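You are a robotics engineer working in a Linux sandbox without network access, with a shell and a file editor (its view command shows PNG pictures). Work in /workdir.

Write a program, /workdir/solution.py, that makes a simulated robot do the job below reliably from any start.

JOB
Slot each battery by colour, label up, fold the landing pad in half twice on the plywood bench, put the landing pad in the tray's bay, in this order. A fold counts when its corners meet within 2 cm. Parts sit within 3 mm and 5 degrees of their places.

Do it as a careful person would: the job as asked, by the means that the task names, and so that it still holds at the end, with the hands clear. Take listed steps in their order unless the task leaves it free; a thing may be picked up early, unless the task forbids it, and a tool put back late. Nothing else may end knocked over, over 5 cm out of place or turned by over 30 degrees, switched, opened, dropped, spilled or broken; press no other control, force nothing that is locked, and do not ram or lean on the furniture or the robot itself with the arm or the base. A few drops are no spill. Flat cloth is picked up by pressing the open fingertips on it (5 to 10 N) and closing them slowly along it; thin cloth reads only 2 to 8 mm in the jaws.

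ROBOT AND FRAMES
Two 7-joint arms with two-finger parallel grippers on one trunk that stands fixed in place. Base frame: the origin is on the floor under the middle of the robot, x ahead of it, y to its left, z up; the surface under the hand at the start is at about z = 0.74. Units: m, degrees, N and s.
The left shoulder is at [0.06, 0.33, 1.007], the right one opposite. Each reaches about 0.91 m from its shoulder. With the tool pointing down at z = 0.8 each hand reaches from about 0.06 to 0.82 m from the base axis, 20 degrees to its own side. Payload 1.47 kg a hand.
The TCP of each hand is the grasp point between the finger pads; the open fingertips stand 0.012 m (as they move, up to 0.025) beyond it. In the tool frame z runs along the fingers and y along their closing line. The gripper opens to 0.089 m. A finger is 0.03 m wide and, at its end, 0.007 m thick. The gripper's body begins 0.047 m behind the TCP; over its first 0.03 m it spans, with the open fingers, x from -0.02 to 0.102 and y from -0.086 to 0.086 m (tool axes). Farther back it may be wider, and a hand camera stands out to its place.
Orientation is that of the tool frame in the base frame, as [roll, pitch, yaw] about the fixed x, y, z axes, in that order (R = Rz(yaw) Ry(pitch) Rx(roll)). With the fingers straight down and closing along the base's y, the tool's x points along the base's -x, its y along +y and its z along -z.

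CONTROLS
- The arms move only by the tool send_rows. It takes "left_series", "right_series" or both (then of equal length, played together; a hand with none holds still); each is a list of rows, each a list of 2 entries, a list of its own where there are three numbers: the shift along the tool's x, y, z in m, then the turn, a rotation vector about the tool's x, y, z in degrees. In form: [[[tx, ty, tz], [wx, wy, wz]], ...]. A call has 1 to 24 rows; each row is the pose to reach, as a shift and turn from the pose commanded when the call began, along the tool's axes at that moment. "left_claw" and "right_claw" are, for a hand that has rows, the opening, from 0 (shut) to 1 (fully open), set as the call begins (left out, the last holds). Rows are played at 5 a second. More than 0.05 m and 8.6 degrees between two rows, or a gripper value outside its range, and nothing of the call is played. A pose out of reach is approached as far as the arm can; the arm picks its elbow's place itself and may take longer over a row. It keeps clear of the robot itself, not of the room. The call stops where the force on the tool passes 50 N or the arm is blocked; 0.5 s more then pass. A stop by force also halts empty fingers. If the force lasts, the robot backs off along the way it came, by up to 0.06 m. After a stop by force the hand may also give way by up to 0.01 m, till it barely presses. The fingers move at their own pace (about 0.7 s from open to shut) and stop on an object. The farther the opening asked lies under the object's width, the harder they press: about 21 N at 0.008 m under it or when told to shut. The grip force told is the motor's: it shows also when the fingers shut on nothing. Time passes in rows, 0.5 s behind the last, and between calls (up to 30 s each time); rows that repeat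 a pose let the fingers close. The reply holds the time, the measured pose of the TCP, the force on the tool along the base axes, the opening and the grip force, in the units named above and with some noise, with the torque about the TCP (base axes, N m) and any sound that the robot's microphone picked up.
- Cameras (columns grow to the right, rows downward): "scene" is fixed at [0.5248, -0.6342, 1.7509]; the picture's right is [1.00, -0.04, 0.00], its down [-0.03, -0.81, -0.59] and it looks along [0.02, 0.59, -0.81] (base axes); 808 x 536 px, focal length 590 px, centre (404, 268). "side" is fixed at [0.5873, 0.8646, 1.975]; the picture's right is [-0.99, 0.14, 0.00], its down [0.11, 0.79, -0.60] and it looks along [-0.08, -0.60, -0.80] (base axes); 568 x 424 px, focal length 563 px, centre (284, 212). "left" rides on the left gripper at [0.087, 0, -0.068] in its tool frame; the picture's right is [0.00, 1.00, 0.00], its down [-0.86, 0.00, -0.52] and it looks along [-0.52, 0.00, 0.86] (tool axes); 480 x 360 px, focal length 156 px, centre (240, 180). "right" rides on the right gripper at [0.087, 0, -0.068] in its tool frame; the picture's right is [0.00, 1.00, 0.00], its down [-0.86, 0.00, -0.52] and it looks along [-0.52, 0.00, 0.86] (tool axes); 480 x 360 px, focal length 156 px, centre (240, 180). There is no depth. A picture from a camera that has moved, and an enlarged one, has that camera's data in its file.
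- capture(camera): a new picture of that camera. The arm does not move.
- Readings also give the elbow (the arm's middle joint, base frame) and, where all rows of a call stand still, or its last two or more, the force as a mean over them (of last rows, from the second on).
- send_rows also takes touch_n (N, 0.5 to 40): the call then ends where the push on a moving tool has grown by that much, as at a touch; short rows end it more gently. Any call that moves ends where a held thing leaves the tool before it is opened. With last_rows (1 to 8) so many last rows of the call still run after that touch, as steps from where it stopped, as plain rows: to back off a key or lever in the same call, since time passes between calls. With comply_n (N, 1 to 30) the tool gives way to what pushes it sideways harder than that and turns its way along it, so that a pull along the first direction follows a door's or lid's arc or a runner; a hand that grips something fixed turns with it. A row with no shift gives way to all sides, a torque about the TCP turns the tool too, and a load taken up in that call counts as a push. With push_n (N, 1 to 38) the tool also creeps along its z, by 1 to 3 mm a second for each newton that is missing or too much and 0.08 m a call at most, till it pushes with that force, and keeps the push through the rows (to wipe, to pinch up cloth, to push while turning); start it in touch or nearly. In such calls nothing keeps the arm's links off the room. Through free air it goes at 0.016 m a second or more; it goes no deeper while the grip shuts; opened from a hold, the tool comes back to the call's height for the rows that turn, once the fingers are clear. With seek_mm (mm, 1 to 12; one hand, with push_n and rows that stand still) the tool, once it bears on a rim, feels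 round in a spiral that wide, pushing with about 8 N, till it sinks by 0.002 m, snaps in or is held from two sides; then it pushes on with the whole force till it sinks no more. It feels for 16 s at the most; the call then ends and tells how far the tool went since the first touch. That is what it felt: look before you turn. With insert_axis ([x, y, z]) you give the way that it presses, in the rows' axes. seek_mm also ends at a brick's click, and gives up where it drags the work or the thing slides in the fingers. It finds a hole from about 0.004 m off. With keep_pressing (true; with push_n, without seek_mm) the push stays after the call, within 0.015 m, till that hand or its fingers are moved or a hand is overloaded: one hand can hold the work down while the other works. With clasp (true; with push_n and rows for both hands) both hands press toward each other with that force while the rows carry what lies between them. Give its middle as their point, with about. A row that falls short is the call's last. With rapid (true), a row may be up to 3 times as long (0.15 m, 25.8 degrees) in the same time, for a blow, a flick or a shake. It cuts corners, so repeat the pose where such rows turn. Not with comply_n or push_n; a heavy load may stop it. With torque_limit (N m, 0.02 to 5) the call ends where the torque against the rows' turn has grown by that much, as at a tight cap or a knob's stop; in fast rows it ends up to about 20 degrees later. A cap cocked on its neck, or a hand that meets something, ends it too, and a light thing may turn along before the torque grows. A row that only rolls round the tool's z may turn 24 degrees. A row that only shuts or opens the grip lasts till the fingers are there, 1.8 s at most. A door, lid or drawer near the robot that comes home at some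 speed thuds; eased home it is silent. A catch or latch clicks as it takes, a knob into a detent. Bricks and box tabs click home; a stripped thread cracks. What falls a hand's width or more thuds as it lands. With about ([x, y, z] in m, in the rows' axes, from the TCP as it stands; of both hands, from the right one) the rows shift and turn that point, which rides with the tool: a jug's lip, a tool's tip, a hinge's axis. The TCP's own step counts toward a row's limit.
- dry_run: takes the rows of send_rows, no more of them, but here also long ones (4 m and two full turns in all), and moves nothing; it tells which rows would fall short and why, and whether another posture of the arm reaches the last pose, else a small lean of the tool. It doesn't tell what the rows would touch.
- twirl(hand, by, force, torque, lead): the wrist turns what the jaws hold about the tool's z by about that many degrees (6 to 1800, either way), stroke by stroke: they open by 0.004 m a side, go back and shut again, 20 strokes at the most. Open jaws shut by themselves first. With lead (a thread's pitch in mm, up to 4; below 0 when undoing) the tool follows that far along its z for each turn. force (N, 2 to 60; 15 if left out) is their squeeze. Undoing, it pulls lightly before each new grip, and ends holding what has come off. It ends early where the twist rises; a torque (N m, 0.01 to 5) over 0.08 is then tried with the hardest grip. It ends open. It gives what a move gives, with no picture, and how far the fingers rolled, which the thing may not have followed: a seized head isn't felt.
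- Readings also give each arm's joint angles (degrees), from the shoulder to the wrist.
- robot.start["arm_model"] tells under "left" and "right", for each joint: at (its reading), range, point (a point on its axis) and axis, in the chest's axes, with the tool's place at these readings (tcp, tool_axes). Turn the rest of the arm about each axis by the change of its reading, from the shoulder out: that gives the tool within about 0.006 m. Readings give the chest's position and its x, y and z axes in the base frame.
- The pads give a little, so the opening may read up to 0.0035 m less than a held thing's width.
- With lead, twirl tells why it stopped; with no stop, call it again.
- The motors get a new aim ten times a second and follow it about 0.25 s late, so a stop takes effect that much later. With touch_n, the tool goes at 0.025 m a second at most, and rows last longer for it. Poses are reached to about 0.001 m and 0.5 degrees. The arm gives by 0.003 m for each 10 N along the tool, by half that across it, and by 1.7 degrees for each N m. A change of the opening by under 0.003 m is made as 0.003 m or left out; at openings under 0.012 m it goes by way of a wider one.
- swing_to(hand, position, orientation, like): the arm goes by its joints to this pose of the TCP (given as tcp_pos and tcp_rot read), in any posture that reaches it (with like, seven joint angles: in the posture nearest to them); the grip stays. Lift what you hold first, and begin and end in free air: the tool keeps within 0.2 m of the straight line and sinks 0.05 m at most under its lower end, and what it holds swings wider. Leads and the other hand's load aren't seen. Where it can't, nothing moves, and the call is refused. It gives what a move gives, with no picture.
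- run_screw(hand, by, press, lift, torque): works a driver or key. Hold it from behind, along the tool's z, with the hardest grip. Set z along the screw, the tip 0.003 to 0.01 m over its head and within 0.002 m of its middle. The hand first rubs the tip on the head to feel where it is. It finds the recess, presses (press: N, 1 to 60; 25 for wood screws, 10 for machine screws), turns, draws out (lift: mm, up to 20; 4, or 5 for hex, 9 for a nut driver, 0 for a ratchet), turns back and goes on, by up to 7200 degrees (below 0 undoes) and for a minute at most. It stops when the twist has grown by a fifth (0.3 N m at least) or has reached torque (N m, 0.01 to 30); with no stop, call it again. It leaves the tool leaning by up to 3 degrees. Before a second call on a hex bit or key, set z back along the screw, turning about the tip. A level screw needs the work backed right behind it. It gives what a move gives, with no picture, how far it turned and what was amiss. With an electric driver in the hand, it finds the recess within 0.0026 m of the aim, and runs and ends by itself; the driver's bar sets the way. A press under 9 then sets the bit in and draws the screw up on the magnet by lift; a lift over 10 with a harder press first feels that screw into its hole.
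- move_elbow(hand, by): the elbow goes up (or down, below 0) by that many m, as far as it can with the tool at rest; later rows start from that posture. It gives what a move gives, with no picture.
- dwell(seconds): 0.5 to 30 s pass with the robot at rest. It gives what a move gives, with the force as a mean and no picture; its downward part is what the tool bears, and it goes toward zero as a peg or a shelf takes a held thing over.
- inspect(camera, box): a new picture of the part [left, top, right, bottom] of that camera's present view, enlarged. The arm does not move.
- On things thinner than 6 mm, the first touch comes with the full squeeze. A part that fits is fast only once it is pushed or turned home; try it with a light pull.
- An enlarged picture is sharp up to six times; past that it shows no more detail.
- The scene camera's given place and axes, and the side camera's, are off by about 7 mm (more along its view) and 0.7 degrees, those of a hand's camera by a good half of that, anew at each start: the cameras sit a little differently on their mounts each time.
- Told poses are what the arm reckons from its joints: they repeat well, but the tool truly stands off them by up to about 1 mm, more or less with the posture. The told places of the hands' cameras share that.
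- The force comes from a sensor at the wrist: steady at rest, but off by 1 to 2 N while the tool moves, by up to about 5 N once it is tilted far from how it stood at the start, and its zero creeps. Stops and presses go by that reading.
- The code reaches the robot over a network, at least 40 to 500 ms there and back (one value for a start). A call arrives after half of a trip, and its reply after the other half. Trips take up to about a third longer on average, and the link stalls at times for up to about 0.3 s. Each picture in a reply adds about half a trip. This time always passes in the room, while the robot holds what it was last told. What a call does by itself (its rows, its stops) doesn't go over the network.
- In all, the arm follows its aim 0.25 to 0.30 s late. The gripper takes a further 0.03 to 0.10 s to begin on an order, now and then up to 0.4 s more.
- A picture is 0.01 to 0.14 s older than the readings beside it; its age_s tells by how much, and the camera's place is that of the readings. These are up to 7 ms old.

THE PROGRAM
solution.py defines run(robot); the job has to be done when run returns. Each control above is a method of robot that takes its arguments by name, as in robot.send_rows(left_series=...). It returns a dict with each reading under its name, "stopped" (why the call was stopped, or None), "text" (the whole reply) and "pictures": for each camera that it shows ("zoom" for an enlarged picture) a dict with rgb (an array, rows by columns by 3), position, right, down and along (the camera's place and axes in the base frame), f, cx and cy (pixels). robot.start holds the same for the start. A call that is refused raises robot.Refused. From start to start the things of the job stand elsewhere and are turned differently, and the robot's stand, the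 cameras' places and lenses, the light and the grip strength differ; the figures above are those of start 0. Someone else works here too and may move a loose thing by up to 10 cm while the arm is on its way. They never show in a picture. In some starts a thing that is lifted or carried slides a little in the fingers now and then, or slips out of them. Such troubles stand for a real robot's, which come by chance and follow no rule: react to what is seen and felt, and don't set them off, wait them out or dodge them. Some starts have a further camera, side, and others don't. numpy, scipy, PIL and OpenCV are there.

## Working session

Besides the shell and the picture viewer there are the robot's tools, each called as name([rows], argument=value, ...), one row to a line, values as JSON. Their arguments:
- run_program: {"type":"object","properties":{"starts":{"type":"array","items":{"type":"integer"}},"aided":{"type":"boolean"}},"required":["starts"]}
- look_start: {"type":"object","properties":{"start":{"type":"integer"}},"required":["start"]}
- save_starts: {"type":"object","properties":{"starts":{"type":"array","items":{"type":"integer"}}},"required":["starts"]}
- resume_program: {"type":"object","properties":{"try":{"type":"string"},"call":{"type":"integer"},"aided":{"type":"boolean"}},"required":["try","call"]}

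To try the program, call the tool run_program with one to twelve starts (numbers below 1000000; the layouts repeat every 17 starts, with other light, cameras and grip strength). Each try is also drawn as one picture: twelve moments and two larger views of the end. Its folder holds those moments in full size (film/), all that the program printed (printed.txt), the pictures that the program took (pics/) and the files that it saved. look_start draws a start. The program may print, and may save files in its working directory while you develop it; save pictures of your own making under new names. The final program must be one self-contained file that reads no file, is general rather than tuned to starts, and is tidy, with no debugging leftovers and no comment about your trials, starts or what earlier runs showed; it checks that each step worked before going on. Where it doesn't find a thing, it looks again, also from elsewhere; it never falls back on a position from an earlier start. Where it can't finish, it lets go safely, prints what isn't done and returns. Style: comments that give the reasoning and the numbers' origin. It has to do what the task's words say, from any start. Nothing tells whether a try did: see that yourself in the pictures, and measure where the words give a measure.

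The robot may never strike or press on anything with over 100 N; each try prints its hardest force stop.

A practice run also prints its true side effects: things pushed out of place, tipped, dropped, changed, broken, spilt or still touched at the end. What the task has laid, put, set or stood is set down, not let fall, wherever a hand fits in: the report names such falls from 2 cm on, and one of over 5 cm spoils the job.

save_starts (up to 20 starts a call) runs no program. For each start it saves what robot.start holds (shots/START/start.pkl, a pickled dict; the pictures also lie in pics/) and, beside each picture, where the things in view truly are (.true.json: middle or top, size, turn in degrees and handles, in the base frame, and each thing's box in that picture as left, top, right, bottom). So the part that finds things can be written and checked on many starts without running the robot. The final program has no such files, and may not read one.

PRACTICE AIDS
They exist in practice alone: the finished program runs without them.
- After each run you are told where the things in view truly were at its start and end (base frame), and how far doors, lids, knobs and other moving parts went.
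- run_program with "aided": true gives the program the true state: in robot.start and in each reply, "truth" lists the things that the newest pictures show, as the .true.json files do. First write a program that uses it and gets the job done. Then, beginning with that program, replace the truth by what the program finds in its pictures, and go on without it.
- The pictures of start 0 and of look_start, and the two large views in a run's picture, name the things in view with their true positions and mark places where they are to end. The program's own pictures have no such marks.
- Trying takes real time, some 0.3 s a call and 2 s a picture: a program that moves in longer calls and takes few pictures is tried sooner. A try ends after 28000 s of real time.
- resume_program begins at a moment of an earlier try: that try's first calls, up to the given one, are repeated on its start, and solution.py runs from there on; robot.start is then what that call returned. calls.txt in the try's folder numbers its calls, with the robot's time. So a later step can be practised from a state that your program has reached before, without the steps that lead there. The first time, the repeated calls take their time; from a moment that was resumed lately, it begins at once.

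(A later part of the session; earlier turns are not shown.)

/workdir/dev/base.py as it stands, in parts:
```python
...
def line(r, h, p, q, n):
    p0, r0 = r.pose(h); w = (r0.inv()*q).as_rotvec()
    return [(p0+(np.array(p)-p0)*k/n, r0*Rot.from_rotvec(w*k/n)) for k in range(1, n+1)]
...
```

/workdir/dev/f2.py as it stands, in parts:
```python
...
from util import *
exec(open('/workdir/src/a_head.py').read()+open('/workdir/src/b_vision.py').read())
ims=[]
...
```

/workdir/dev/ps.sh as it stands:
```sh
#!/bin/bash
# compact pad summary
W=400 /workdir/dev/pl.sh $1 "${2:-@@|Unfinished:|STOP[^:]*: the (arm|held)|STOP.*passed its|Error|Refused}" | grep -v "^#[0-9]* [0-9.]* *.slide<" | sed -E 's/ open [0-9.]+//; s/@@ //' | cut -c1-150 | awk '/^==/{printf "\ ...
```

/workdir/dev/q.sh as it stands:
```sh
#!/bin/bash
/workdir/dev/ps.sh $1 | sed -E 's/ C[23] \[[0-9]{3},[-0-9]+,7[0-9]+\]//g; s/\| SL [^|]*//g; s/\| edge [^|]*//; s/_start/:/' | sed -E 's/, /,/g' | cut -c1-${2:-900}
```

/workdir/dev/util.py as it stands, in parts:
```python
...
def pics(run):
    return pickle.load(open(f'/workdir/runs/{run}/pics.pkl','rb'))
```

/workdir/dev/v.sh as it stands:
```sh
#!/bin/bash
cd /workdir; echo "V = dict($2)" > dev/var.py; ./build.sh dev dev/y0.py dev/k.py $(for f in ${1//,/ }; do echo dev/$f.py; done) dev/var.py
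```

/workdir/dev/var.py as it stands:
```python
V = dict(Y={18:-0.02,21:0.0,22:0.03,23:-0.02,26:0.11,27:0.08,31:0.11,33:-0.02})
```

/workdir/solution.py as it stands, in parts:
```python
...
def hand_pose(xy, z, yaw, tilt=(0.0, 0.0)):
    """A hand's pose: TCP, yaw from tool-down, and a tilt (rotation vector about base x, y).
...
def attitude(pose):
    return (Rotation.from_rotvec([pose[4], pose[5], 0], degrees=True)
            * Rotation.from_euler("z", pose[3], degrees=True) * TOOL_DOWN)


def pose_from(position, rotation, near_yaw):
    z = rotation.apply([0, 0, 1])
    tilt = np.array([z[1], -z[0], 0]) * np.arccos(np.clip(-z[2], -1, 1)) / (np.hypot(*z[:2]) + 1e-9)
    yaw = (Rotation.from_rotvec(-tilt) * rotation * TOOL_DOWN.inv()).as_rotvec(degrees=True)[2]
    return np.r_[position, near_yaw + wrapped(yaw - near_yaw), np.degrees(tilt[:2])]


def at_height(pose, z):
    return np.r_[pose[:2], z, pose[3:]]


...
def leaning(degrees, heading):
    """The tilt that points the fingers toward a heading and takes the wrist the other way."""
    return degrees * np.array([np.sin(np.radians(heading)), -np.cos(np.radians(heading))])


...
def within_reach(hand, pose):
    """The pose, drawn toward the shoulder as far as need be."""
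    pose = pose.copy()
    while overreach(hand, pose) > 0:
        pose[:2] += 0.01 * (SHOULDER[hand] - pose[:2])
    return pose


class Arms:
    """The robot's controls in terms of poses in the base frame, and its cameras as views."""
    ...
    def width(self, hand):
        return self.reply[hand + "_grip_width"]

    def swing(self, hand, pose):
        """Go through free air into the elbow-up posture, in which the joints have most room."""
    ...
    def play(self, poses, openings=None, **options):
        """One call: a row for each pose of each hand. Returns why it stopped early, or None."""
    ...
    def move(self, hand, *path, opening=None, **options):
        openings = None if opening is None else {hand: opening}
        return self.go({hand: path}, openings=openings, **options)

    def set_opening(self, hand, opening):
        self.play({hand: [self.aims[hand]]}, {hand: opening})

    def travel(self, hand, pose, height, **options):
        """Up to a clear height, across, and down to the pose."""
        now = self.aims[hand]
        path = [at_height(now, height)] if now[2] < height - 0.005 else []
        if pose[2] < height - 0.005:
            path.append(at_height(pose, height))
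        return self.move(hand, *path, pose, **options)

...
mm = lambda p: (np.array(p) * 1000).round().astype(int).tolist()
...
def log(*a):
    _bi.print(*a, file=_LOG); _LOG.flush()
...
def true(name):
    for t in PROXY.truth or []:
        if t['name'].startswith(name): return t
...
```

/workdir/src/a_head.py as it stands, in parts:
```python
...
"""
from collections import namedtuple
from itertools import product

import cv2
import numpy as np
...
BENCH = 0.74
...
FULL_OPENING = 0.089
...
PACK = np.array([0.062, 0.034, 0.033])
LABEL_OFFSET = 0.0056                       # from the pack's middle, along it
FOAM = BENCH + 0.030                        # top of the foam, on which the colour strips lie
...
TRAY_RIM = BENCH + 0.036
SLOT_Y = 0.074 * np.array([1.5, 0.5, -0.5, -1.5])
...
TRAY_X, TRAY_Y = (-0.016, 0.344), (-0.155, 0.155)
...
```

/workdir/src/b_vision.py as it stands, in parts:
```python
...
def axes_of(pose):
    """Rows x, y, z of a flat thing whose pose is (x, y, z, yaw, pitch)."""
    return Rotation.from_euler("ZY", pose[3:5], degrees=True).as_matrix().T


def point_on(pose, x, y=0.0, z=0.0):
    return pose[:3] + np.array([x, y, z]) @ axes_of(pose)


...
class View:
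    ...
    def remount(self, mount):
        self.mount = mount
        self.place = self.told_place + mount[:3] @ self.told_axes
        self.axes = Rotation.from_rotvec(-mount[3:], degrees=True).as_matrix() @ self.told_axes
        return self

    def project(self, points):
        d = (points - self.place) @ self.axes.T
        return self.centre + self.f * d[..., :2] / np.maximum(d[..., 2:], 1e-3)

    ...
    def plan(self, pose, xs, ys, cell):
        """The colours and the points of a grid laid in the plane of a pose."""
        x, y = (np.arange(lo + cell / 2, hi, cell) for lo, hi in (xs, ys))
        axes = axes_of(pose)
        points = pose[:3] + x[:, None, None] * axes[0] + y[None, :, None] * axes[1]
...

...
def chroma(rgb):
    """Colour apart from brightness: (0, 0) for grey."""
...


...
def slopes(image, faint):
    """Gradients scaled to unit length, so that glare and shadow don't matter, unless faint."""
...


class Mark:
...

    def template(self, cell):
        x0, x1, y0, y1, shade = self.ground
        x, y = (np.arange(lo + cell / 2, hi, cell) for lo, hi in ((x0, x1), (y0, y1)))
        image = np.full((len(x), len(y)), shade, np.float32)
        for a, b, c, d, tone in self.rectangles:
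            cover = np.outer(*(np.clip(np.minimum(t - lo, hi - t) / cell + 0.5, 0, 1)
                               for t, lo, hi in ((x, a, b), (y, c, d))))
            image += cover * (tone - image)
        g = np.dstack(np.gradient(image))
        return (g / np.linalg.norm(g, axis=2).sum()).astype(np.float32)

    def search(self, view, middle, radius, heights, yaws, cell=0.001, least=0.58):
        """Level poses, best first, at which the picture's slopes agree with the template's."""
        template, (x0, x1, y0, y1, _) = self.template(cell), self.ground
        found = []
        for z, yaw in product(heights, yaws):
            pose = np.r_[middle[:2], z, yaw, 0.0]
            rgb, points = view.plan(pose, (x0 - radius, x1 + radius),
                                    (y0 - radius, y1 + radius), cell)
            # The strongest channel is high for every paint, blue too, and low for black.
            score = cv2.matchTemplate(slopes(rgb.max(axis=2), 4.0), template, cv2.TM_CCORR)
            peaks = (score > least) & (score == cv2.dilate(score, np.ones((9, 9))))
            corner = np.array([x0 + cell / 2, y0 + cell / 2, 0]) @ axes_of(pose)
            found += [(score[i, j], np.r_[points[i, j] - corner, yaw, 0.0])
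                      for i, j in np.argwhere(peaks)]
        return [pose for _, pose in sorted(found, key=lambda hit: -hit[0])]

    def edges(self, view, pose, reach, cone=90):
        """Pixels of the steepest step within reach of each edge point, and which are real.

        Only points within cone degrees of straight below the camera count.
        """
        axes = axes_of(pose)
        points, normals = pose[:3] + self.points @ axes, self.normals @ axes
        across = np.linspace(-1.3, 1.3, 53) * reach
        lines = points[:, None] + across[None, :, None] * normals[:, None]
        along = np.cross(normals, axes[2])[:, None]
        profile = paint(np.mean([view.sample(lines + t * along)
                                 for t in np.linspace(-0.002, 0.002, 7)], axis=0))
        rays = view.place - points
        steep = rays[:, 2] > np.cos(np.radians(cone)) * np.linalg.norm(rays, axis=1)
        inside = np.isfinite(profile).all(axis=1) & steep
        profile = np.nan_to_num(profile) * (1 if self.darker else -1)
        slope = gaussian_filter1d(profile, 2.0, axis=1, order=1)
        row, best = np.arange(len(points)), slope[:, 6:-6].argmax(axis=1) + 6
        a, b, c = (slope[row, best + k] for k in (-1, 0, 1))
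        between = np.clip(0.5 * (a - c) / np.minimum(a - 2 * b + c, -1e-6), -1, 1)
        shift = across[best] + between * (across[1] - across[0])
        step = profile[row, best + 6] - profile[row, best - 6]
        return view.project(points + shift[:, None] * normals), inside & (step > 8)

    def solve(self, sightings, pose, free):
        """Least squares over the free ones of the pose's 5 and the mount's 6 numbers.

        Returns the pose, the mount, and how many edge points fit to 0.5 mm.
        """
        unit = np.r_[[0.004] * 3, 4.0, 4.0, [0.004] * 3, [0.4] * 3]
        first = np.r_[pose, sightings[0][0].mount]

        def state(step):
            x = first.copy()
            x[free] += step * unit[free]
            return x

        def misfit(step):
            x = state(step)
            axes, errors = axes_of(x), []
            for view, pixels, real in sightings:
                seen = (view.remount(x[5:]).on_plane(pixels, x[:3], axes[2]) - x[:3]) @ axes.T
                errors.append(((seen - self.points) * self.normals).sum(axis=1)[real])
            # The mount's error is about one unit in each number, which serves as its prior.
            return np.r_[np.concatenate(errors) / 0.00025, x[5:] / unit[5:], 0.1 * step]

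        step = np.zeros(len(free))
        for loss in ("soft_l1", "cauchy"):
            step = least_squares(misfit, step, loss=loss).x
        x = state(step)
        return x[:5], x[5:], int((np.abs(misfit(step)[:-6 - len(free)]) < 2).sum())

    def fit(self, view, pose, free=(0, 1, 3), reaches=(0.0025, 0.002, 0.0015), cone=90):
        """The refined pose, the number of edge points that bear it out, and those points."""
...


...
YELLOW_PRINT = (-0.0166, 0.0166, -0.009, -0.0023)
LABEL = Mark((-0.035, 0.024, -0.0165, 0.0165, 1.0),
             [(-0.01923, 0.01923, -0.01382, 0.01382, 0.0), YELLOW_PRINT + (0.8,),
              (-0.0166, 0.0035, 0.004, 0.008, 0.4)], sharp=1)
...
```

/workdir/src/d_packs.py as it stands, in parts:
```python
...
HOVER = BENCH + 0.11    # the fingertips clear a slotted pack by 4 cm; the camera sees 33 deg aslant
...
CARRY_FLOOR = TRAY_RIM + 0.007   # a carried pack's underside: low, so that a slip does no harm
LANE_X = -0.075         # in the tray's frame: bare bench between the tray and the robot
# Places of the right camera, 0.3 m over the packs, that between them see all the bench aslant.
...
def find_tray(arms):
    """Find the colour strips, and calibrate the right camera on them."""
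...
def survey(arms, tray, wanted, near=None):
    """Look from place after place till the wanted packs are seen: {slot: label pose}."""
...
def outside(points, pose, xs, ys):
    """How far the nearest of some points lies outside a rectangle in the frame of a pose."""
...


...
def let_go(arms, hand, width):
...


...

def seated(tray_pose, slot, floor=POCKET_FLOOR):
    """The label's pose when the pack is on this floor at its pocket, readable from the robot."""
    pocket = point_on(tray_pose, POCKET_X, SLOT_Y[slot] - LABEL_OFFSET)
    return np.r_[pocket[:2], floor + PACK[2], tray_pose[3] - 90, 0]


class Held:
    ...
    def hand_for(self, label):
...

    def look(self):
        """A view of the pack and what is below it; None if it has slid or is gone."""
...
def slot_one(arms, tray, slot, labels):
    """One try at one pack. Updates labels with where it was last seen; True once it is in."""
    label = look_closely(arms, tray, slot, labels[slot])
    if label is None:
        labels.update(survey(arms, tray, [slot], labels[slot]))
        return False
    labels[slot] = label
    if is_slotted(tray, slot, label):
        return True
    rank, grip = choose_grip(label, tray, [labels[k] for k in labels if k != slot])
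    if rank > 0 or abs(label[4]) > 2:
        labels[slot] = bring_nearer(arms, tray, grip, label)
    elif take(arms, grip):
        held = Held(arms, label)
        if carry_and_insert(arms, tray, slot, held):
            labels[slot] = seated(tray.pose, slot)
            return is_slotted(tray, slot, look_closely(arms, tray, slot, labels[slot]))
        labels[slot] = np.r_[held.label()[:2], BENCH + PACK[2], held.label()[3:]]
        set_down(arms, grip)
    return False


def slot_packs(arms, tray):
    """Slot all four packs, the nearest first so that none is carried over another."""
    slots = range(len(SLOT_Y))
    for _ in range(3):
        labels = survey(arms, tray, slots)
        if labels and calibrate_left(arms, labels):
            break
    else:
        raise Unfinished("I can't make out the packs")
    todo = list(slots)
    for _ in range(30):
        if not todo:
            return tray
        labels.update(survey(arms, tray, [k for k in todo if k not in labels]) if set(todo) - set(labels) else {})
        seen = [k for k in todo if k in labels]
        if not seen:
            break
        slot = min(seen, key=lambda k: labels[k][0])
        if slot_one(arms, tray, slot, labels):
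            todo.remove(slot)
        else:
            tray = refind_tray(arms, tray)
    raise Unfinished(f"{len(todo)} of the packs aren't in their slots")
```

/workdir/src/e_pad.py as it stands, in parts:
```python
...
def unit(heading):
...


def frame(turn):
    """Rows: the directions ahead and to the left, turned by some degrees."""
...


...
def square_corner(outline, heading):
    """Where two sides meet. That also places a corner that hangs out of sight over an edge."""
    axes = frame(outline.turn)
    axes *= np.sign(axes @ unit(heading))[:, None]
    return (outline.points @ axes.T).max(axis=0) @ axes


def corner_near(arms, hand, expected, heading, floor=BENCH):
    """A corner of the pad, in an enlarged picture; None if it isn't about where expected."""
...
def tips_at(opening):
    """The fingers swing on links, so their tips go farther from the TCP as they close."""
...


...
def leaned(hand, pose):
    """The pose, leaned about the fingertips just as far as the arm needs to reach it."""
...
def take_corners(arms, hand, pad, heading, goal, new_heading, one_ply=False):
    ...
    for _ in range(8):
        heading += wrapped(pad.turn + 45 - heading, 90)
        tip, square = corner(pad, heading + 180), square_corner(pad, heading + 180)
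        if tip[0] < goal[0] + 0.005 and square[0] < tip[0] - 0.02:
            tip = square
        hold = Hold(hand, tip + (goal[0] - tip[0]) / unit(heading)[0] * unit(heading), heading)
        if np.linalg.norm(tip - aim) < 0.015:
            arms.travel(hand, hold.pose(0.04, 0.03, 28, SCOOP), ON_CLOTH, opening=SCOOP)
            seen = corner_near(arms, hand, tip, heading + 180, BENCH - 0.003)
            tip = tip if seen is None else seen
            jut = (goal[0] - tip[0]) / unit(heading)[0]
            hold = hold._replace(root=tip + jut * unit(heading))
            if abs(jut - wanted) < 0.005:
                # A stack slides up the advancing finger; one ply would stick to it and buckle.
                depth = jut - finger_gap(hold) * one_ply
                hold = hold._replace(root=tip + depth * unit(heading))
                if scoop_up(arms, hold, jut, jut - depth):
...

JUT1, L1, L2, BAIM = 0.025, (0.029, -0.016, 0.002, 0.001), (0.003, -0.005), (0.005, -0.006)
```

View /tmp/a.png

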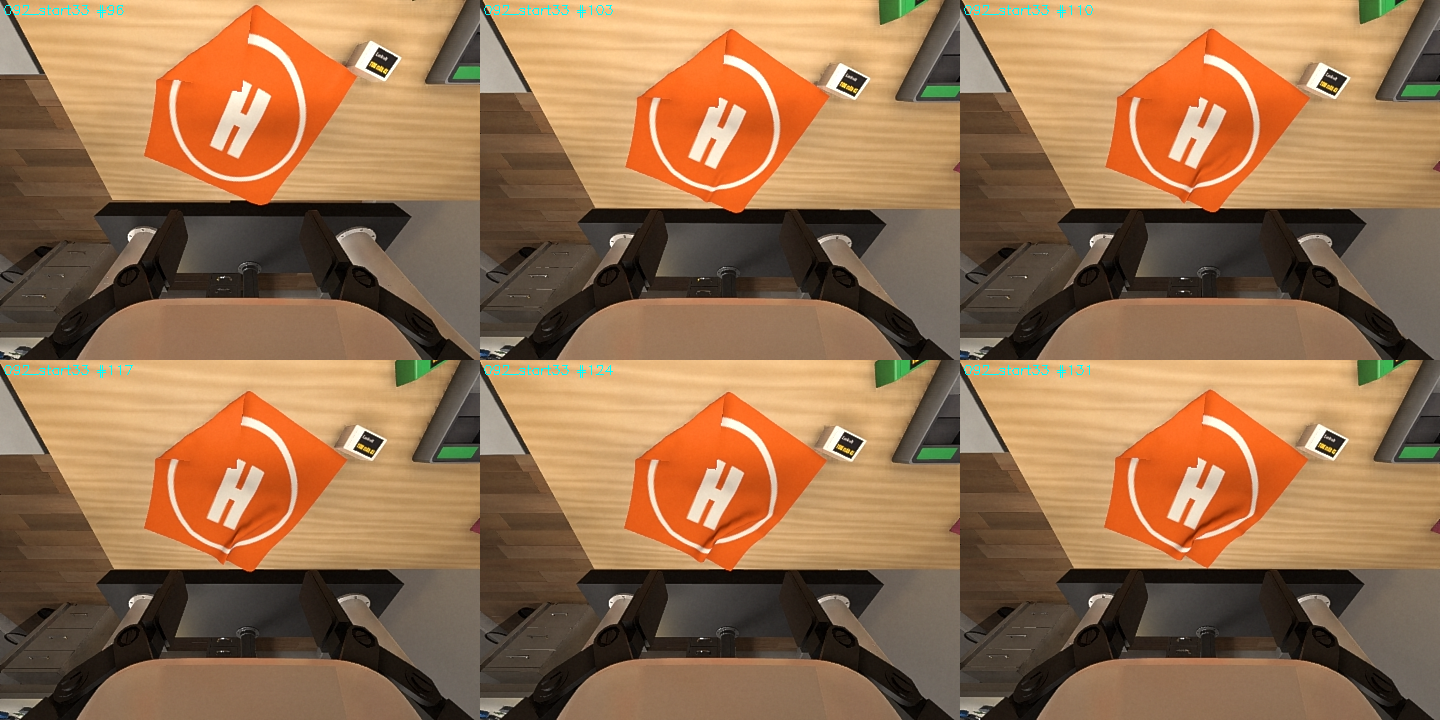

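```bash
cd /workdir; python - <<'E'
def edit(p):
    global s,path
    path=p; s=open(p).read()
def rep(a,b):
    global s
    assert s.count(a)==1,(s.count(a),a)
    s=s.replace(a,b); open(path,'w').write(s)
edit('src/e_pad.py')
rep('''    axes = frame(outline.turn)
    axes *= np.sign(axes @ unit(heading))[:, None]
    return (outline.points @ axes.T).max(axis=0) @ axes
''','''    near = outline.points[np.linalg.norm(outline.points - corner(outline, heading), axis=1) < 0.12]
    axes = frame(heading - 45)
    return (near @ axes.T).max(axis=0) @ axes
''')
rep("corner_near(arms, hand, tip, heading + 180, BENCH - 0.003)","corner_near(arms, hand, tip, heading + 180, BENCH - 0.003 * (1 + one_ply))")
rep("JUT1, L1, L2, BAIM = 0.025,","JUT1, L1, L2, BAIM = 0.024,")
edit('src/b_vision.py')
rep('''    """Rows x, y, z of a flat thing whose pose is (x, y, z, yaw, pitch)."""
    return Rotation.from_euler("ZY", pose[3:5], degrees=True).as_matrix().T''','''    """Rows x, y, z of a flat thing whose pose is (x, y, z, yaw, pitch), and maybe a roll too."""
    return Rotation.from_euler("ZYX"[:len(pose) - 3], pose[3:], degrees=True).as_matrix().T''')
a=s.index("    def search(self"); b=s.index("    def edges(self")
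rep(s[a:b],'''    def matches(self, view, pose, radius, cell, least):
        """(score, pose) wherever in a pose's plane the picture's slopes agree with the template's."""
        x0, x1, y0, y1, _ = self.ground
        rgb, points = view.plan(pose, (x0 - radius, x1 + radius), (y0 - radius, y1 + radius), cell)
        # The strongest channel is high for every paint, blue too, and low for black.
        score = cv2.matchTemplate(slopes(rgb.max(axis=2), 4.0), self.template(cell), cv2.TM_CCORR)
        peaks = (score > least) & (score == cv2.dilate(score, np.ones((9, 9))))
        corner = np.array([x0 + cell / 2, y0 + cell / 2, 0]) @ axes_of(pose)
        return [(score[i, j], np.r_[points[i, j] - corner, pose[3:]]) for i, j in np.argwhere(peaks)]

    def search(self, view, middle, radius, heights, yaws, cell=0.001, least=0.58):
        """The level poses that match, best first."""
        found = [hit for z, yaw in product(heights, yaws)
                 for hit in self.matches(view, np.r_[middle[:2], z, yaw, 0.0], radius, cell, least)]
        return [pose for _, pose in sorted(found, key=lambda hit: -hit[0])]

''')
rep("    def template(self, cell):","    @lru_cache\n    def template(self, cell):")
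rep('''        """Least squares over the free ones of the pose's 5 and the mount's 6 numbers.''','''        """Least squares over the free ones of the pose's numbers and the mount's 6 behind them.''')
rep("np.r_[[0.004] * 3, 4.0, 4.0, [0.004] * 3, [0.4] * 3]","np.r_[[0.004] * 3, [4.0] * (len(pose) - 3), [0.004] * 3, [0.4] * 3]")
rep("axes, errors = axes_of(x), []","axes, errors = axes_of(x[:-6]), []")
rep("view.remount(x[5:])","view.remount(x[-6:])")
rep("x[5:] / unit[5:]","x[-6:] / unit[-6:]")
rep("return x[:5], x[5:],","return x[:-6], x[-6:],")
s+='''def print_seen(view, known):
    """The view with only its yellow print left, less that of the packs whose labels are known."""
    c = chroma(view.rgb)
    # The print's chroma is about (0.2, -1.1); plywood has (0.2, -0.35), the pad (0.9, -1.2).
    mask = np.uint8((c[..., 0] < 0.45) & (c[..., 1] < -0.7) & (view.rgb[..., 1] > 50))
    for label in known:
        rim = [point_on(label, x, y) for x, y in ((-.022, -.015), (.022, -.015), (.022, 0), (-.022, 0))]
        cv2.fillConvexPoly(mask, np.int32(view.project(np.array(rim))), 0)
    result = copy(view)
    result.rgb = np.float32(mask)
    return result


def tumbled_label(views, near, radius, known):
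    """The pose, with its roll, of a label that lies at any tilt; None if none is seen.

    The views agree on where its yellow print is; all tilts are then tried at that place.
    """
    masks, peaks = [print_seen(view, known) for view in views], []
    for z in np.arange(BENCH + 0.008, BENCH + 0.07, 0.004):
        plans = [mask.plan(np.r_[near[:2], z, 0, 0], *[(-radius, radius)] * 2, 0.001) for mask in masks]
        votes = sum(np.sqrt(cv2.GaussianBlur(np.nan_to_num(plan[0]), (0, 0), 7)) for plan in plans)
        peaks.append((votes.max(), plans[0][1].reshape(-1, 3)[votes.argmax()]))
    place = max(peaks, key=lambda peak: peak[0])[1]
    best, hits = 0, []
    for turn in product(range(0, 360, 12), (-24, 0, 24), range(-108, 109, 18)):
        pose = np.r_[place, turn]
        pose[:3] = point_on(pose, 0, -np.mean(YELLOW_PRINT[2:]))
        normal = axes_of(pose)[2]
        found = [(*max(LABEL.matches(view, pose, 0.009, 0.0015, 0), key=lambda hit: hit[0],
                       default=(0, pose)), view) for view in views
                 if normal @ (view.place - place) > 0.3 * np.linalg.norm(view.place - place)]
        found = [hit for hit in found if hit[0] > 0.4]
        total = sum(hit[0] - 0.4 for hit in found)
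        if total > best:
            best, hits = total, found
    if len(hits) < 2:
        return None
    sightings = [LABEL.fit(view, pose, (0, 1, 2, 3), (0.003, 0.002))[2] for _, pose, view in hits]
    pose, support = np.mean([hit[1] for hit in hits], axis=0), 0
    for reach in (0.003, 0.002, 0.0015):
        pose, _, support = LABEL.solve(sightings, pose, list(range(6)))
        sightings = [(view, *LABEL.edges(view, pose, reach)) for *_, view in hits]
    return pose if support >= 16 else None


'''
open(path,'w').write(s)
edit('src/a_head.py')
rep("from collections import namedtuple\n","from collections import namedtuple\nfrom copy import copy\nfrom functools import lru_cache\n")
edit('src/d_packs.py')
rep('''def seated(''','''def find_tumbled(arms, near, known):
    """Look at a place from all round, for a pack that has fallen and doesn't lie label up."""
    views, spot = [], np.r_[near[:2], FOAM]
    for yaw in range(0, -316, -45):
        station = hand_pose(spot[:2] - 0.05 * unit(yaw), HOVER + 0.03, yaw)
        arms.travel("right", within_reach("right", station), HOVER, opening=FULL_OPENING)
        views.append(arms.look("right", spot, 0.08))
    return tumbled_label(views, spot, 0.11, known)


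def turn_label_up(arms, tray, label):
    """Take a tumbled pack by its ends, and set it down on the lane with the hand leaned.

    That rolls it round the jaws' closing line. The camera has to be on the label's side, so that
    it goes up; a lean of 58 degrees leaves the gripper's body 4 cm over the bench, and from 32
    degrees a pack falls flat by itself. Returns where the pack should be now.
    """
    along, _, normal = axes_of(label)
    middle = point_on(label, -LABEL_OFFSET, 0, -PACK[2] / 2)
    level = np.cross(along, (0, 0, 1))
    level *= np.copysign(1 / np.linalg.norm(level), level @ normal)
    down = np.cross(along, level)
    down *= -np.sign(down[2])
    rotation = Rotation.from_matrix(np.array([level, np.cross(down, level), down]).T)
    pose = pose_from(middle, rotation, -165)
    if outside(middle[None], tray.pose, TRAY_X, TRAY_Y) < 0:
        pose[2] = max(pose[2], TRAY_RIM + 0.004)
    pose[:3] -= tips_at(PACK[0]) * down
    # Slotted packs are 12 mm apart, and a finger is 7 mm thick.
    above = pose - np.r_[0.035 * down, np.zeros(3)]
    arms.travel("right", above, HOVER, opening=PACK[0] + 0.007)
    arms.move("right", pose, pose, touch_n=4)
    arms.set_opening("right", 0)
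    if abs(arms.width("right") - PACK[0]) > 0.004:
        let_go(arms, "right", PACK[0] - 0.004)
        return label[:5]
    spot = point_on(tray.pose, LANE_X - 0.04, np.clip(middle[1] - tray.pose[1], *TRAY_Y))
    lean = min(np.degrees(np.arctan2(normal @ level, -normal @ down)), 58)
    end = hand_pose(spot, BENCH + 0.045, -180, leaning(lean, 0))
    end[:3] -= attitude(end).apply([0, 0, tips_at(PACK[0])])
    high = BENCH + 0.095
    arms.move("right", at_height(pose, high), hand_pose(spot, high, pose[3]),
              hand_pose(spot, high - 0.02, -180), end, step=0.03)
    spot[:2] = arms.pose("right")[:2]
    if arms.width("right") > 0.02:
        arms.move("right", at_height(end, end[2] - 0.04), step=0.005, touch_n=3)
    let_go(arms, "right", PACK[0])
    return np.r_[spot[:2], BENCH + PACK[2], 90, 0]


def find_again(arms, tray, slot, labels):
    """Look for a pack that isn't where it was last seen, and set it right if it has tumbled."""
    near = labels[slot]
    found = survey(arms, tray, [slot], near)
    if not found:
        label = find_tumbled(arms, near, [labels[k] for k in labels if k != slot])
        found = {} if label is None else {slot: turn_label_up(arms, tray, label)}
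    labels.update(found)


def seated(''')
rep('''        labels.update(survey(arms, tray, [slot], labels[slot]))
''','''        find_again(arms, tray, slot, labels)
''')
E
cat > dev/dr.py <<'E'
_ci = carry_and_insert
DROPPED = {}
def carry_and_insert(arms, tray, slot, held):
    if slot in DROPPED: return _ci(arms, tray, slot, held)
    xs = [-0.029, -0.024, -0.019, -0.012, -0.003, 0.011, 0.017, 0.024]
    k = (KEY * 3 + slot * 2 + (slot // 2)) % 8; DROPPED[slot] = xs[k]
    over = held.hand_for(seated(tray.pose, slot, CARRY_FLOOR))
    lane = hand_pose(point_on(tray.pose, LANE_X, SLOT_Y[slot]), over[2], over[3])
    start = at_height(arms.aims["right"], max(over[2], arms.aims["right"][2] + 0.02))
    corner = hand_pose((lane[0], start[1]), start[2], lane[3])
    there = hand_pose(point_on(tray.pose, xs[k], SLOT_Y[slot]), over[2], over[3] + (KEY % 3 - 1) * 4)
    if arms.move("right", start, corner, lane, there, step=0.03): return False
    arms.play({'right': [there] * 3}, {'right': 0.085})
    arms.move('right', at_height(there, 0.85)); arms.set_opening('right', 0)
    log('@@ DROP', slot, xs[k], state(arms, slot)); return False
def state(arms, slot):
    arms.robot.capture(camera='right'); t = true(('green', 'pink', 'white', 'blue')[slot])
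    return t and (mm(t['centre']), t['yaw'], t['tilt'])
_fa = find_again
def find_again(arms, tray, slot, labels):
    _fa(arms, tray, slot, labels); log('@@ again', state(arms, slot))
_ft = find_tumbled
def find_tumbled(arms, near, known):
    r = _ft(arms, near, known); PROXY.pics[-PROXY.n] = dict(where='args', near=near, known=known, mount=arms.mounts['right'], gains=arms.gains['right'], truth=PROXY.truth)
    log('@@ tumbled', None if r is None else (mm(point_on(r, -LABEL_OFFSET, 0, -PACK[2] / 2)), r[3:].round().tolist())); return r
def DEV(robot):
    global KEY
    arms = Arms(robot); robot.capture(camera='scene'); PROXY.start['truth'] = PROXY.truth
    KEY = int(round(true('green')['centre'][0] * 1000))
    arms.swing("left", hand_pose((0.36, 0.45), 1.0, 90))
    slot_packs(arms, find_tray(arms))
E
sed -i 's/for _ in range(30):/for _ in range(ROUNDS):/' src/d_packs.py; sed -i 's/^LANE_X = /ROUNDS = 30\nLANE_X = /' src/d_packs.py
dev/v.sh dr ""; echo "ROUNDS = 18" >> solution.py
```

```text
(no output)
```

run_program(starts=[0,1,2,3], aided=true)

```text
start 0: the program ran to its end; ended at 180 s after 95 calls; force stops 0; side effects: none; picture: runs/093_start0/film.png
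truly, at the start (base frame, m): green flight pack middle [0.62, -0.113, 0.756], turned -98.0 degrees; pink flight pack middle [0.568, -0.027, 0.756], turned -95.0 degrees; white flight pack middle [0.541, -0.11, 0.756], turned -74.0 degrees; blue flight pack middle [0.662, 0.009, 0.756], turned -113.0 degrees; landing pad middle [0.728, 0.26, 0.741], its own corners [[0.603, 0.454, 0.741], [0.539, 0.133, 0.741], [0.864, 0.073, 0.741], [0.789, 0.272, 0.741]], 88% lying open; plywood bench top [0.625, -0.225, 0.74], turned -90.0 degrees; tray's bay top [0.714, -0.35, 0.744], turned -90.0 degrees; grey field tray middle [0.67, -0.35, 0.758], turned -90.0 degrees
truly, at the end (base frame, m): green flight pack middle [0.62, -0.113, 0.756], turned -98.0 degrees; pink flight pack middle [0.568, -0.027, 0.756], turned -95.0 degrees; white flight pack middle [0.463, -0.386, 0.757], turned -94.0 degrees; blue flight pack middle [0.662, 0.009, 0.756], turned -113.0 degrees; landing pad middle [0.728, 0.26, 0.741], its own corners [[0.603, 0.454, 0.741], [0.539, 0.133, 0.741], [0.864, 0.073, 0.741], [0.789, 0.272, 0.741]], 88% lying open; plywood bench top [0.625, -0.225, 0.74], turned -90.0 degrees; tray's bay top [0.714, -0.35, 0.744], turned -90.0 degrees; grey field tray middle [0.67, -0.35, 0.758], turned -90.0 degrees; white lead middle [0.6, 0.635, 0.742]; white plug middle [0.698, 0.595, 0.746], turned -90.0 degrees
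                                            ~~~~~~~~~~~^~~~~~~~~~~~~~~~~~
ValueError: operands could not be broadcast together with shapes (6,) (5,)

start 1: the program ran to its end; ended at 387 s after 275 calls; force stops 0; side effects: none; picture: runs/093_start1/film.png
truly, at the start (base frame, m): green flight pack middle [0.621, -0.187, 0.756], turned -103.0 degrees; pink flight pack middle [0.532, -0.118, 0.756], turned -58.0 degrees; white flight pack middle [0.527, -0.215, 0.756], turned -88.0 degrees; blue flight pack middle [0.633, -0.063, 0.756], turned -109.0 degrees; landing pad middle [0.607, 0.151, 0.741], its own corners [[0.469, 0.334, 0.741], [0.428, 0.01, 0.741], [0.757, -0.026, 0.741], [0.668, 0.167, 0.741]], 88% lying open; plywood bench top [0.625, -0.325, 0.74], turned -90.0 degrees; tray's bay top [0.714, -0.45, 0.744], turned -90.0 degrees; grey field tray middle [0.67, -0.45, 0.758], turned -90.0 degrees
truly, at the end (base frame, m): green flight pack middle [0.537, -0.34, 0.778], turned -90.0 degrees; pink flight pack middle [0.538, -0.414, 0.772], turned -90.0 degrees; white flight pack middle [0.538, -0.488, 0.772], turned -90.0 degrees; blue flight pack middle [0.633, -0.063, 0.756], turned -109.0 degrees; landing pad middle [0.607, 0.151, 0.741], its own corners [[0.469, 0.334, 0.741], [0.428, 0.01, 0.741], [0.757, -0.026, 0.741], [0.668, 0.167, 0.741]], 88% lying open; plywood bench top [0.625, -0.325, 0.74], turned -90.0 degrees; tray's bay top [0.714, -0.45, 0.744], turned -90.0 degrees; grey field tray middle [0.67, -0.45, 0.758], turned -90.0 degrees; white plug middle [0.698, 0.495, 0.746], turned -90.0 degrees
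52, in slot_packs
    raise Unfinished(f"{len(todo)} of the packs aren't in their slots")
<run_path>.Unfinished: 2 of the packs aren't in their slots

start 2: the program ran to its end; ended at 1427 s after 835 calls; force stops 0; side effects: none; picture: runs/093_start2/film.png
truly, at the start (base frame, m): green flight pack middle [0.625, -0.108, 0.756], turned -74.0 degrees; pink flight pack middle [0.543, 0.014, 0.756], turned -91.0 degrees; white flight pack middle [0.549, -0.097, 0.756], turned -73.0 degrees; blue flight pack middle [0.615, 0.042, 0.756], turned -106.0 degrees; landing pad middle [0.62, 0.303, 0.741], its own corners [[0.458, 0.467, 0.741], [0.461, 0.14, 0.741], [0.791, 0.148, 0.741], [0.677, 0.327, 0.741]], 88% lying open; plywood bench top [0.625, -0.225, 0.74], turned -90.0 degrees; tray's bay top [0.714, -0.35, 0.744], turned -90.0 degrees; grey field tray middle [0.67, -0.35, 0.758], turned -90.0 degrees
truly, at the end (base frame, m): green flight pack middle [0.625, -0.108, 0.756], turned -74.0 degrees; pink flight pack middle [0.538, -0.313, 0.772], turned -90.0 degrees; white flight pack middle [0.442, -0.386, 0.757], turned -90.0 degrees; blue flight pack middle [0.615, 0.042, 0.756], turned -106.0 degrees; landing pad middle [0.62, 0.303, 0.741], its own corners [[0.458, 0.467, 0.741], [0.461, 0.14, 0.741], [0.791, 0.148, 0.741], [0.677, 0.327, 0.741]], 88% lying open; plywood bench top [0.625, -0.225, 0.74], turned -90.0 degrees; tray's bay top [0.714, -0.35, 0.744], turned -90.0 degrees; grey field tray middle [0.67, -0.35, 0.758], turned -90.0 degrees; white lead middle [0.6, 0.635, 0.742]; white plug middle [0.698, 0.595, 0.746], turned -90.0 degrees
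52, in slot_packs
    raise Unfinished(f"{len(todo)} of the packs aren't in their slots")
<run_path>.Unfinished: 3 of the packs aren't in their slots

start 3: the program ran to its end; ended at 690 s after 367 calls; force stops 0; side effects: none; picture: runs/093_start3/film.png
truly, at the start (base frame, m): green flight pack middle [0.614, -0.195, 0.756], turned -85.0 degrees; pink flight pack middle [0.533, -0.056, 0.757], turned -74.0 degrees; white flight pack middle [0.551, -0.185, 0.756], turned -79.0 degrees; blue flight pack middle [0.621, -0.062, 0.756], turned -89.0 degrees; landing pad middle [0.607, 0.132, 0.741], its own corners [[0.43, 0.278, 0.741], [0.464, -0.048, 0.741], [0.796, -0.003, 0.741], [0.66, 0.16, 0.741]], 89% lying open; plywood bench top [0.625, -0.325, 0.74], turned -90.0 degrees; tray's bay top [0.714, -0.45, 0.744], turned -90.0 degrees
truly, at the end (base frame, m): green flight pack middle [0.614, -0.195, 0.756], turned -85.0 degrees; pink flight pack middle [0.537, -0.413, 0.772], turned -90.0 degrees; white flight pack middle [0.536, -0.487, 0.779], turned -90.0 degrees; blue flight pack middle [0.621, -0.062, 0.756], turned -89.0 degrees; landing pad middle [0.608, 0.132, 0.741], its own corners [[0.43, 0.278, 0.741], [0.465, -0.048, 0.741], [0.796, -0.003, 0.741], [0.66, 0.16, 0.741]], 89% lying open; plywood bench top [0.625, -0.325, 0.74], turned -90.0 degrees; tray's bay top [0.714, -0.45, 0.744], turned -90.0 degrees; grey field tray middle [0.67, -0.45, 0.758], turned -90.0 degrees; white lead middle [0.6, 0.535, 0.742]; yellow lead middle [0.6, 0.68, 0.742]; white plug middle [0.698, 0.495, 0.746], turned -90.0 degrees; white plug middle [0.698, 0.575, 0.746], turned -90.0 degrees
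52, in slot_packs
    raise Unfinished(f"{len(todo)} of the packs aren't in their slots")
<run_path>.Unfinished: 3 of the packs aren't in their slots
```

```bash
cd /workdir; dev/q.sh 093 2000
```

```text
093:0 | DROP 2 -0.024 ([463,-386,757],-94.0,90) |     _fa(arms,tray,slot,labels); log(again,state(arms,slot)) | ValueError: operands could not be broadcast together with shapes (6,) (5,)  
093:1 | DROP 2 -0.003 ([506,-484,790],-93.0,11) | #57 86.3  [bring_nearer<DEV] {} r: [0.4106,-0.32,0.8393] [179.9,-0.2,86.7] F[0.1,-0.1,-0.2] w0.0/22.3 STOP row 12 (right hand): the held thing left th | again ([408,-372,756],-94.0,0) | #112 148.1  [carry_and_insert<DEV] {} r: [0.4323,-0.1185,0.8256] [179.6,0.1,89.9] F[0.0,-0.1,0.0] w0.0/22.7 STOP row 8 (right hand): the held thing le | again ([476,-118,756],-76.0,0) | again ([506,-191,756],-76.0,0) | #153 206.9  [carry_and_insert<carry_and_insert] {} r: [0.43,-0.4129,0.8252] [180.0,-0.2,90.2] F[0.4,-0.6,0.1] w0.008/2.6 STOP row 13 (right hand): the | DROP 0 0.024 ([537,-340,778],-90.0,37) | again ([537,-340,778],-90.0,37) | again ([537,-340,778],-90.0,37) | again ([537,-340,778],-90.0,37) | again ([537,-340,778],-90.0,37) | again ([537,-340,778],-90.0,37) | <run_path>.Unfinished: 2 of the packs arent in their slots 
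093:2 | DROP 1 0.011 ([517,-314,787],-89.0,0) | DROP 2 -0.029 ([442,-386,757],-90.0,90) | tumbled None | again ([442,-386,757],-90.0,90) | tumbled None | again ([442,-386,757],-90.0,90) | tumbled None | again ([442,-386,757],-90.0,90) | tumbled None | again ([442,-386,757],-90.0,90) | tumbled None | again ([442,-386,757],-90.0,90) | tumbled None | again ([442,-386,757],-90.0,90) | tumbled None | again ([442,-386,757],-90.0,90) | tumbled None | again ([442,-386,757],-90.0,90) | tumbled None | again ([442,-386,757],-90.0,90) | tumbled None | again ([442,-386,757],-90.0,90) | tumbled None | again ([442,-386,757],-90.0,90) | tumbled None | again ([442,-386,757],-90.0,90) | tumbled None | again ([442,-386,757],-90.0,90) | tumbled None | again ([442,-386,757],-90.0,90) | tumbled None | again ([442,-386,757],-90.0,90) | <run_path>.Unfinished: 3 of the packs arent in their slots 
093:3 | DROP 1 -0.003 ([505,-413,790],-87.0,11) | DROP 2 0.024 ([536,-487,779],-90.0,39) | again ([536,-487,779],-90.0,39) | again ([536,-487,779],-90.0,39) | again ([536,-487,779],-90.0,39) | again ([536,-487,779],-90.0,39) | again ([536,-487,779],-90.0,39) | again ([536,-487,779],-90.0,39) | again ([536,-487,779],-90.0,39) | again ([536,-487,779],-90.0,39) | again ([536,-487,779],-90.0,39) | again ([536,-487,779],-90.0,39) | again ([536,-487,779],-90.0,39) | again ([536,-487,779],-90.0,39) | again ([536,-487,779],-90.0,39) | again ([536,-487,779],-90.0,39) | <run_path>.Unfinished: 3 of the packs arent in their slots 
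```

```bash
cd /workdir && ls src dev && wc -l src/* && cat build.sh && cat dev/v.sh && cat dev/q.sh
```

```text
dev:
a1.py
a2.py
a3.py
a4.py
a5.py
b1.py
b2.py
b3.py
base.py
c1.py
c2.py
d1.py
d2.py
d3.py
d4.py
dr.py
e1.py
e2.py
e3.py
e4.py
e5.py
e6.py
e7.py
e_pad_edge1.txt
e_pad_onehand.txt
e_pad_v2.txt
e_pad_v3.txt
e_pad_v4.txt
e_pad_v5.txt
e_pad_v6.txt
e_pad_v7.txt
e_pad_v8.txt
e_pad_v9.txt
f1.py
f2.py
fallback1.py
h1.py
k.py
last.py
lay.py
mk.py
mont.py
none.py
off.py
ov.py
p0.py
pl.sh
ps.sh
pv.py
q.sh
show.py
sp.py
trace.py
util.py
v.sh
v0.py
var.py
wrap.py
x1.py
x2.py
x3.py
x4.py
y0.py
y1.py
y2.py
y3.py
y4.py
y5.py
y6.py
y7.py
y8.py
y8d.py
y9.py
z1.py
z2.py
z3.py
z4.py
z5.py
zs.sh
zz.sh

src:
a_head.py
b_vision.py
c_arms.py
d_packs.py
e_pad.py
f_main.py
   44 src/a_head.py
  277 src/b_vision.py
  178 src/c_arms.py
  355 src/d_packs.py
  478 src/e_pad.py
   37 src/f_main.py
 1369 total
#!/bin/bash
# build.sh final | dev [extra.py...]
cd /workdir
if [ "$1" = final ]; then cat src/*.py > solution.py; else shift; cat src/*.py "$@" dev/wrap.py dev/trace.py > solution.py; fi
cd /tmp && python -c "import sys; sys.path.insert(0,'/workdir'); import solution"
#!/bin/bash
cd /workdir; echo "V = dict($2)" > dev/var.py; ./build.sh dev dev/y0.py dev/k.py $(for f in ${1//,/ }; do echo dev/$f.py; done) dev/var.py
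#!/bin/bash
/workdir/dev/ps.sh $1 | sed -E 's/ C[23] \[[0-9]{3},[-0-9]+,7[0-9]+\]//g; s/\| SL [^|]*//g; s/\| edge [^|]*//; s/_start/:/' | sed -E 's/, /,/g' | cut -c1-${2:-900}
```

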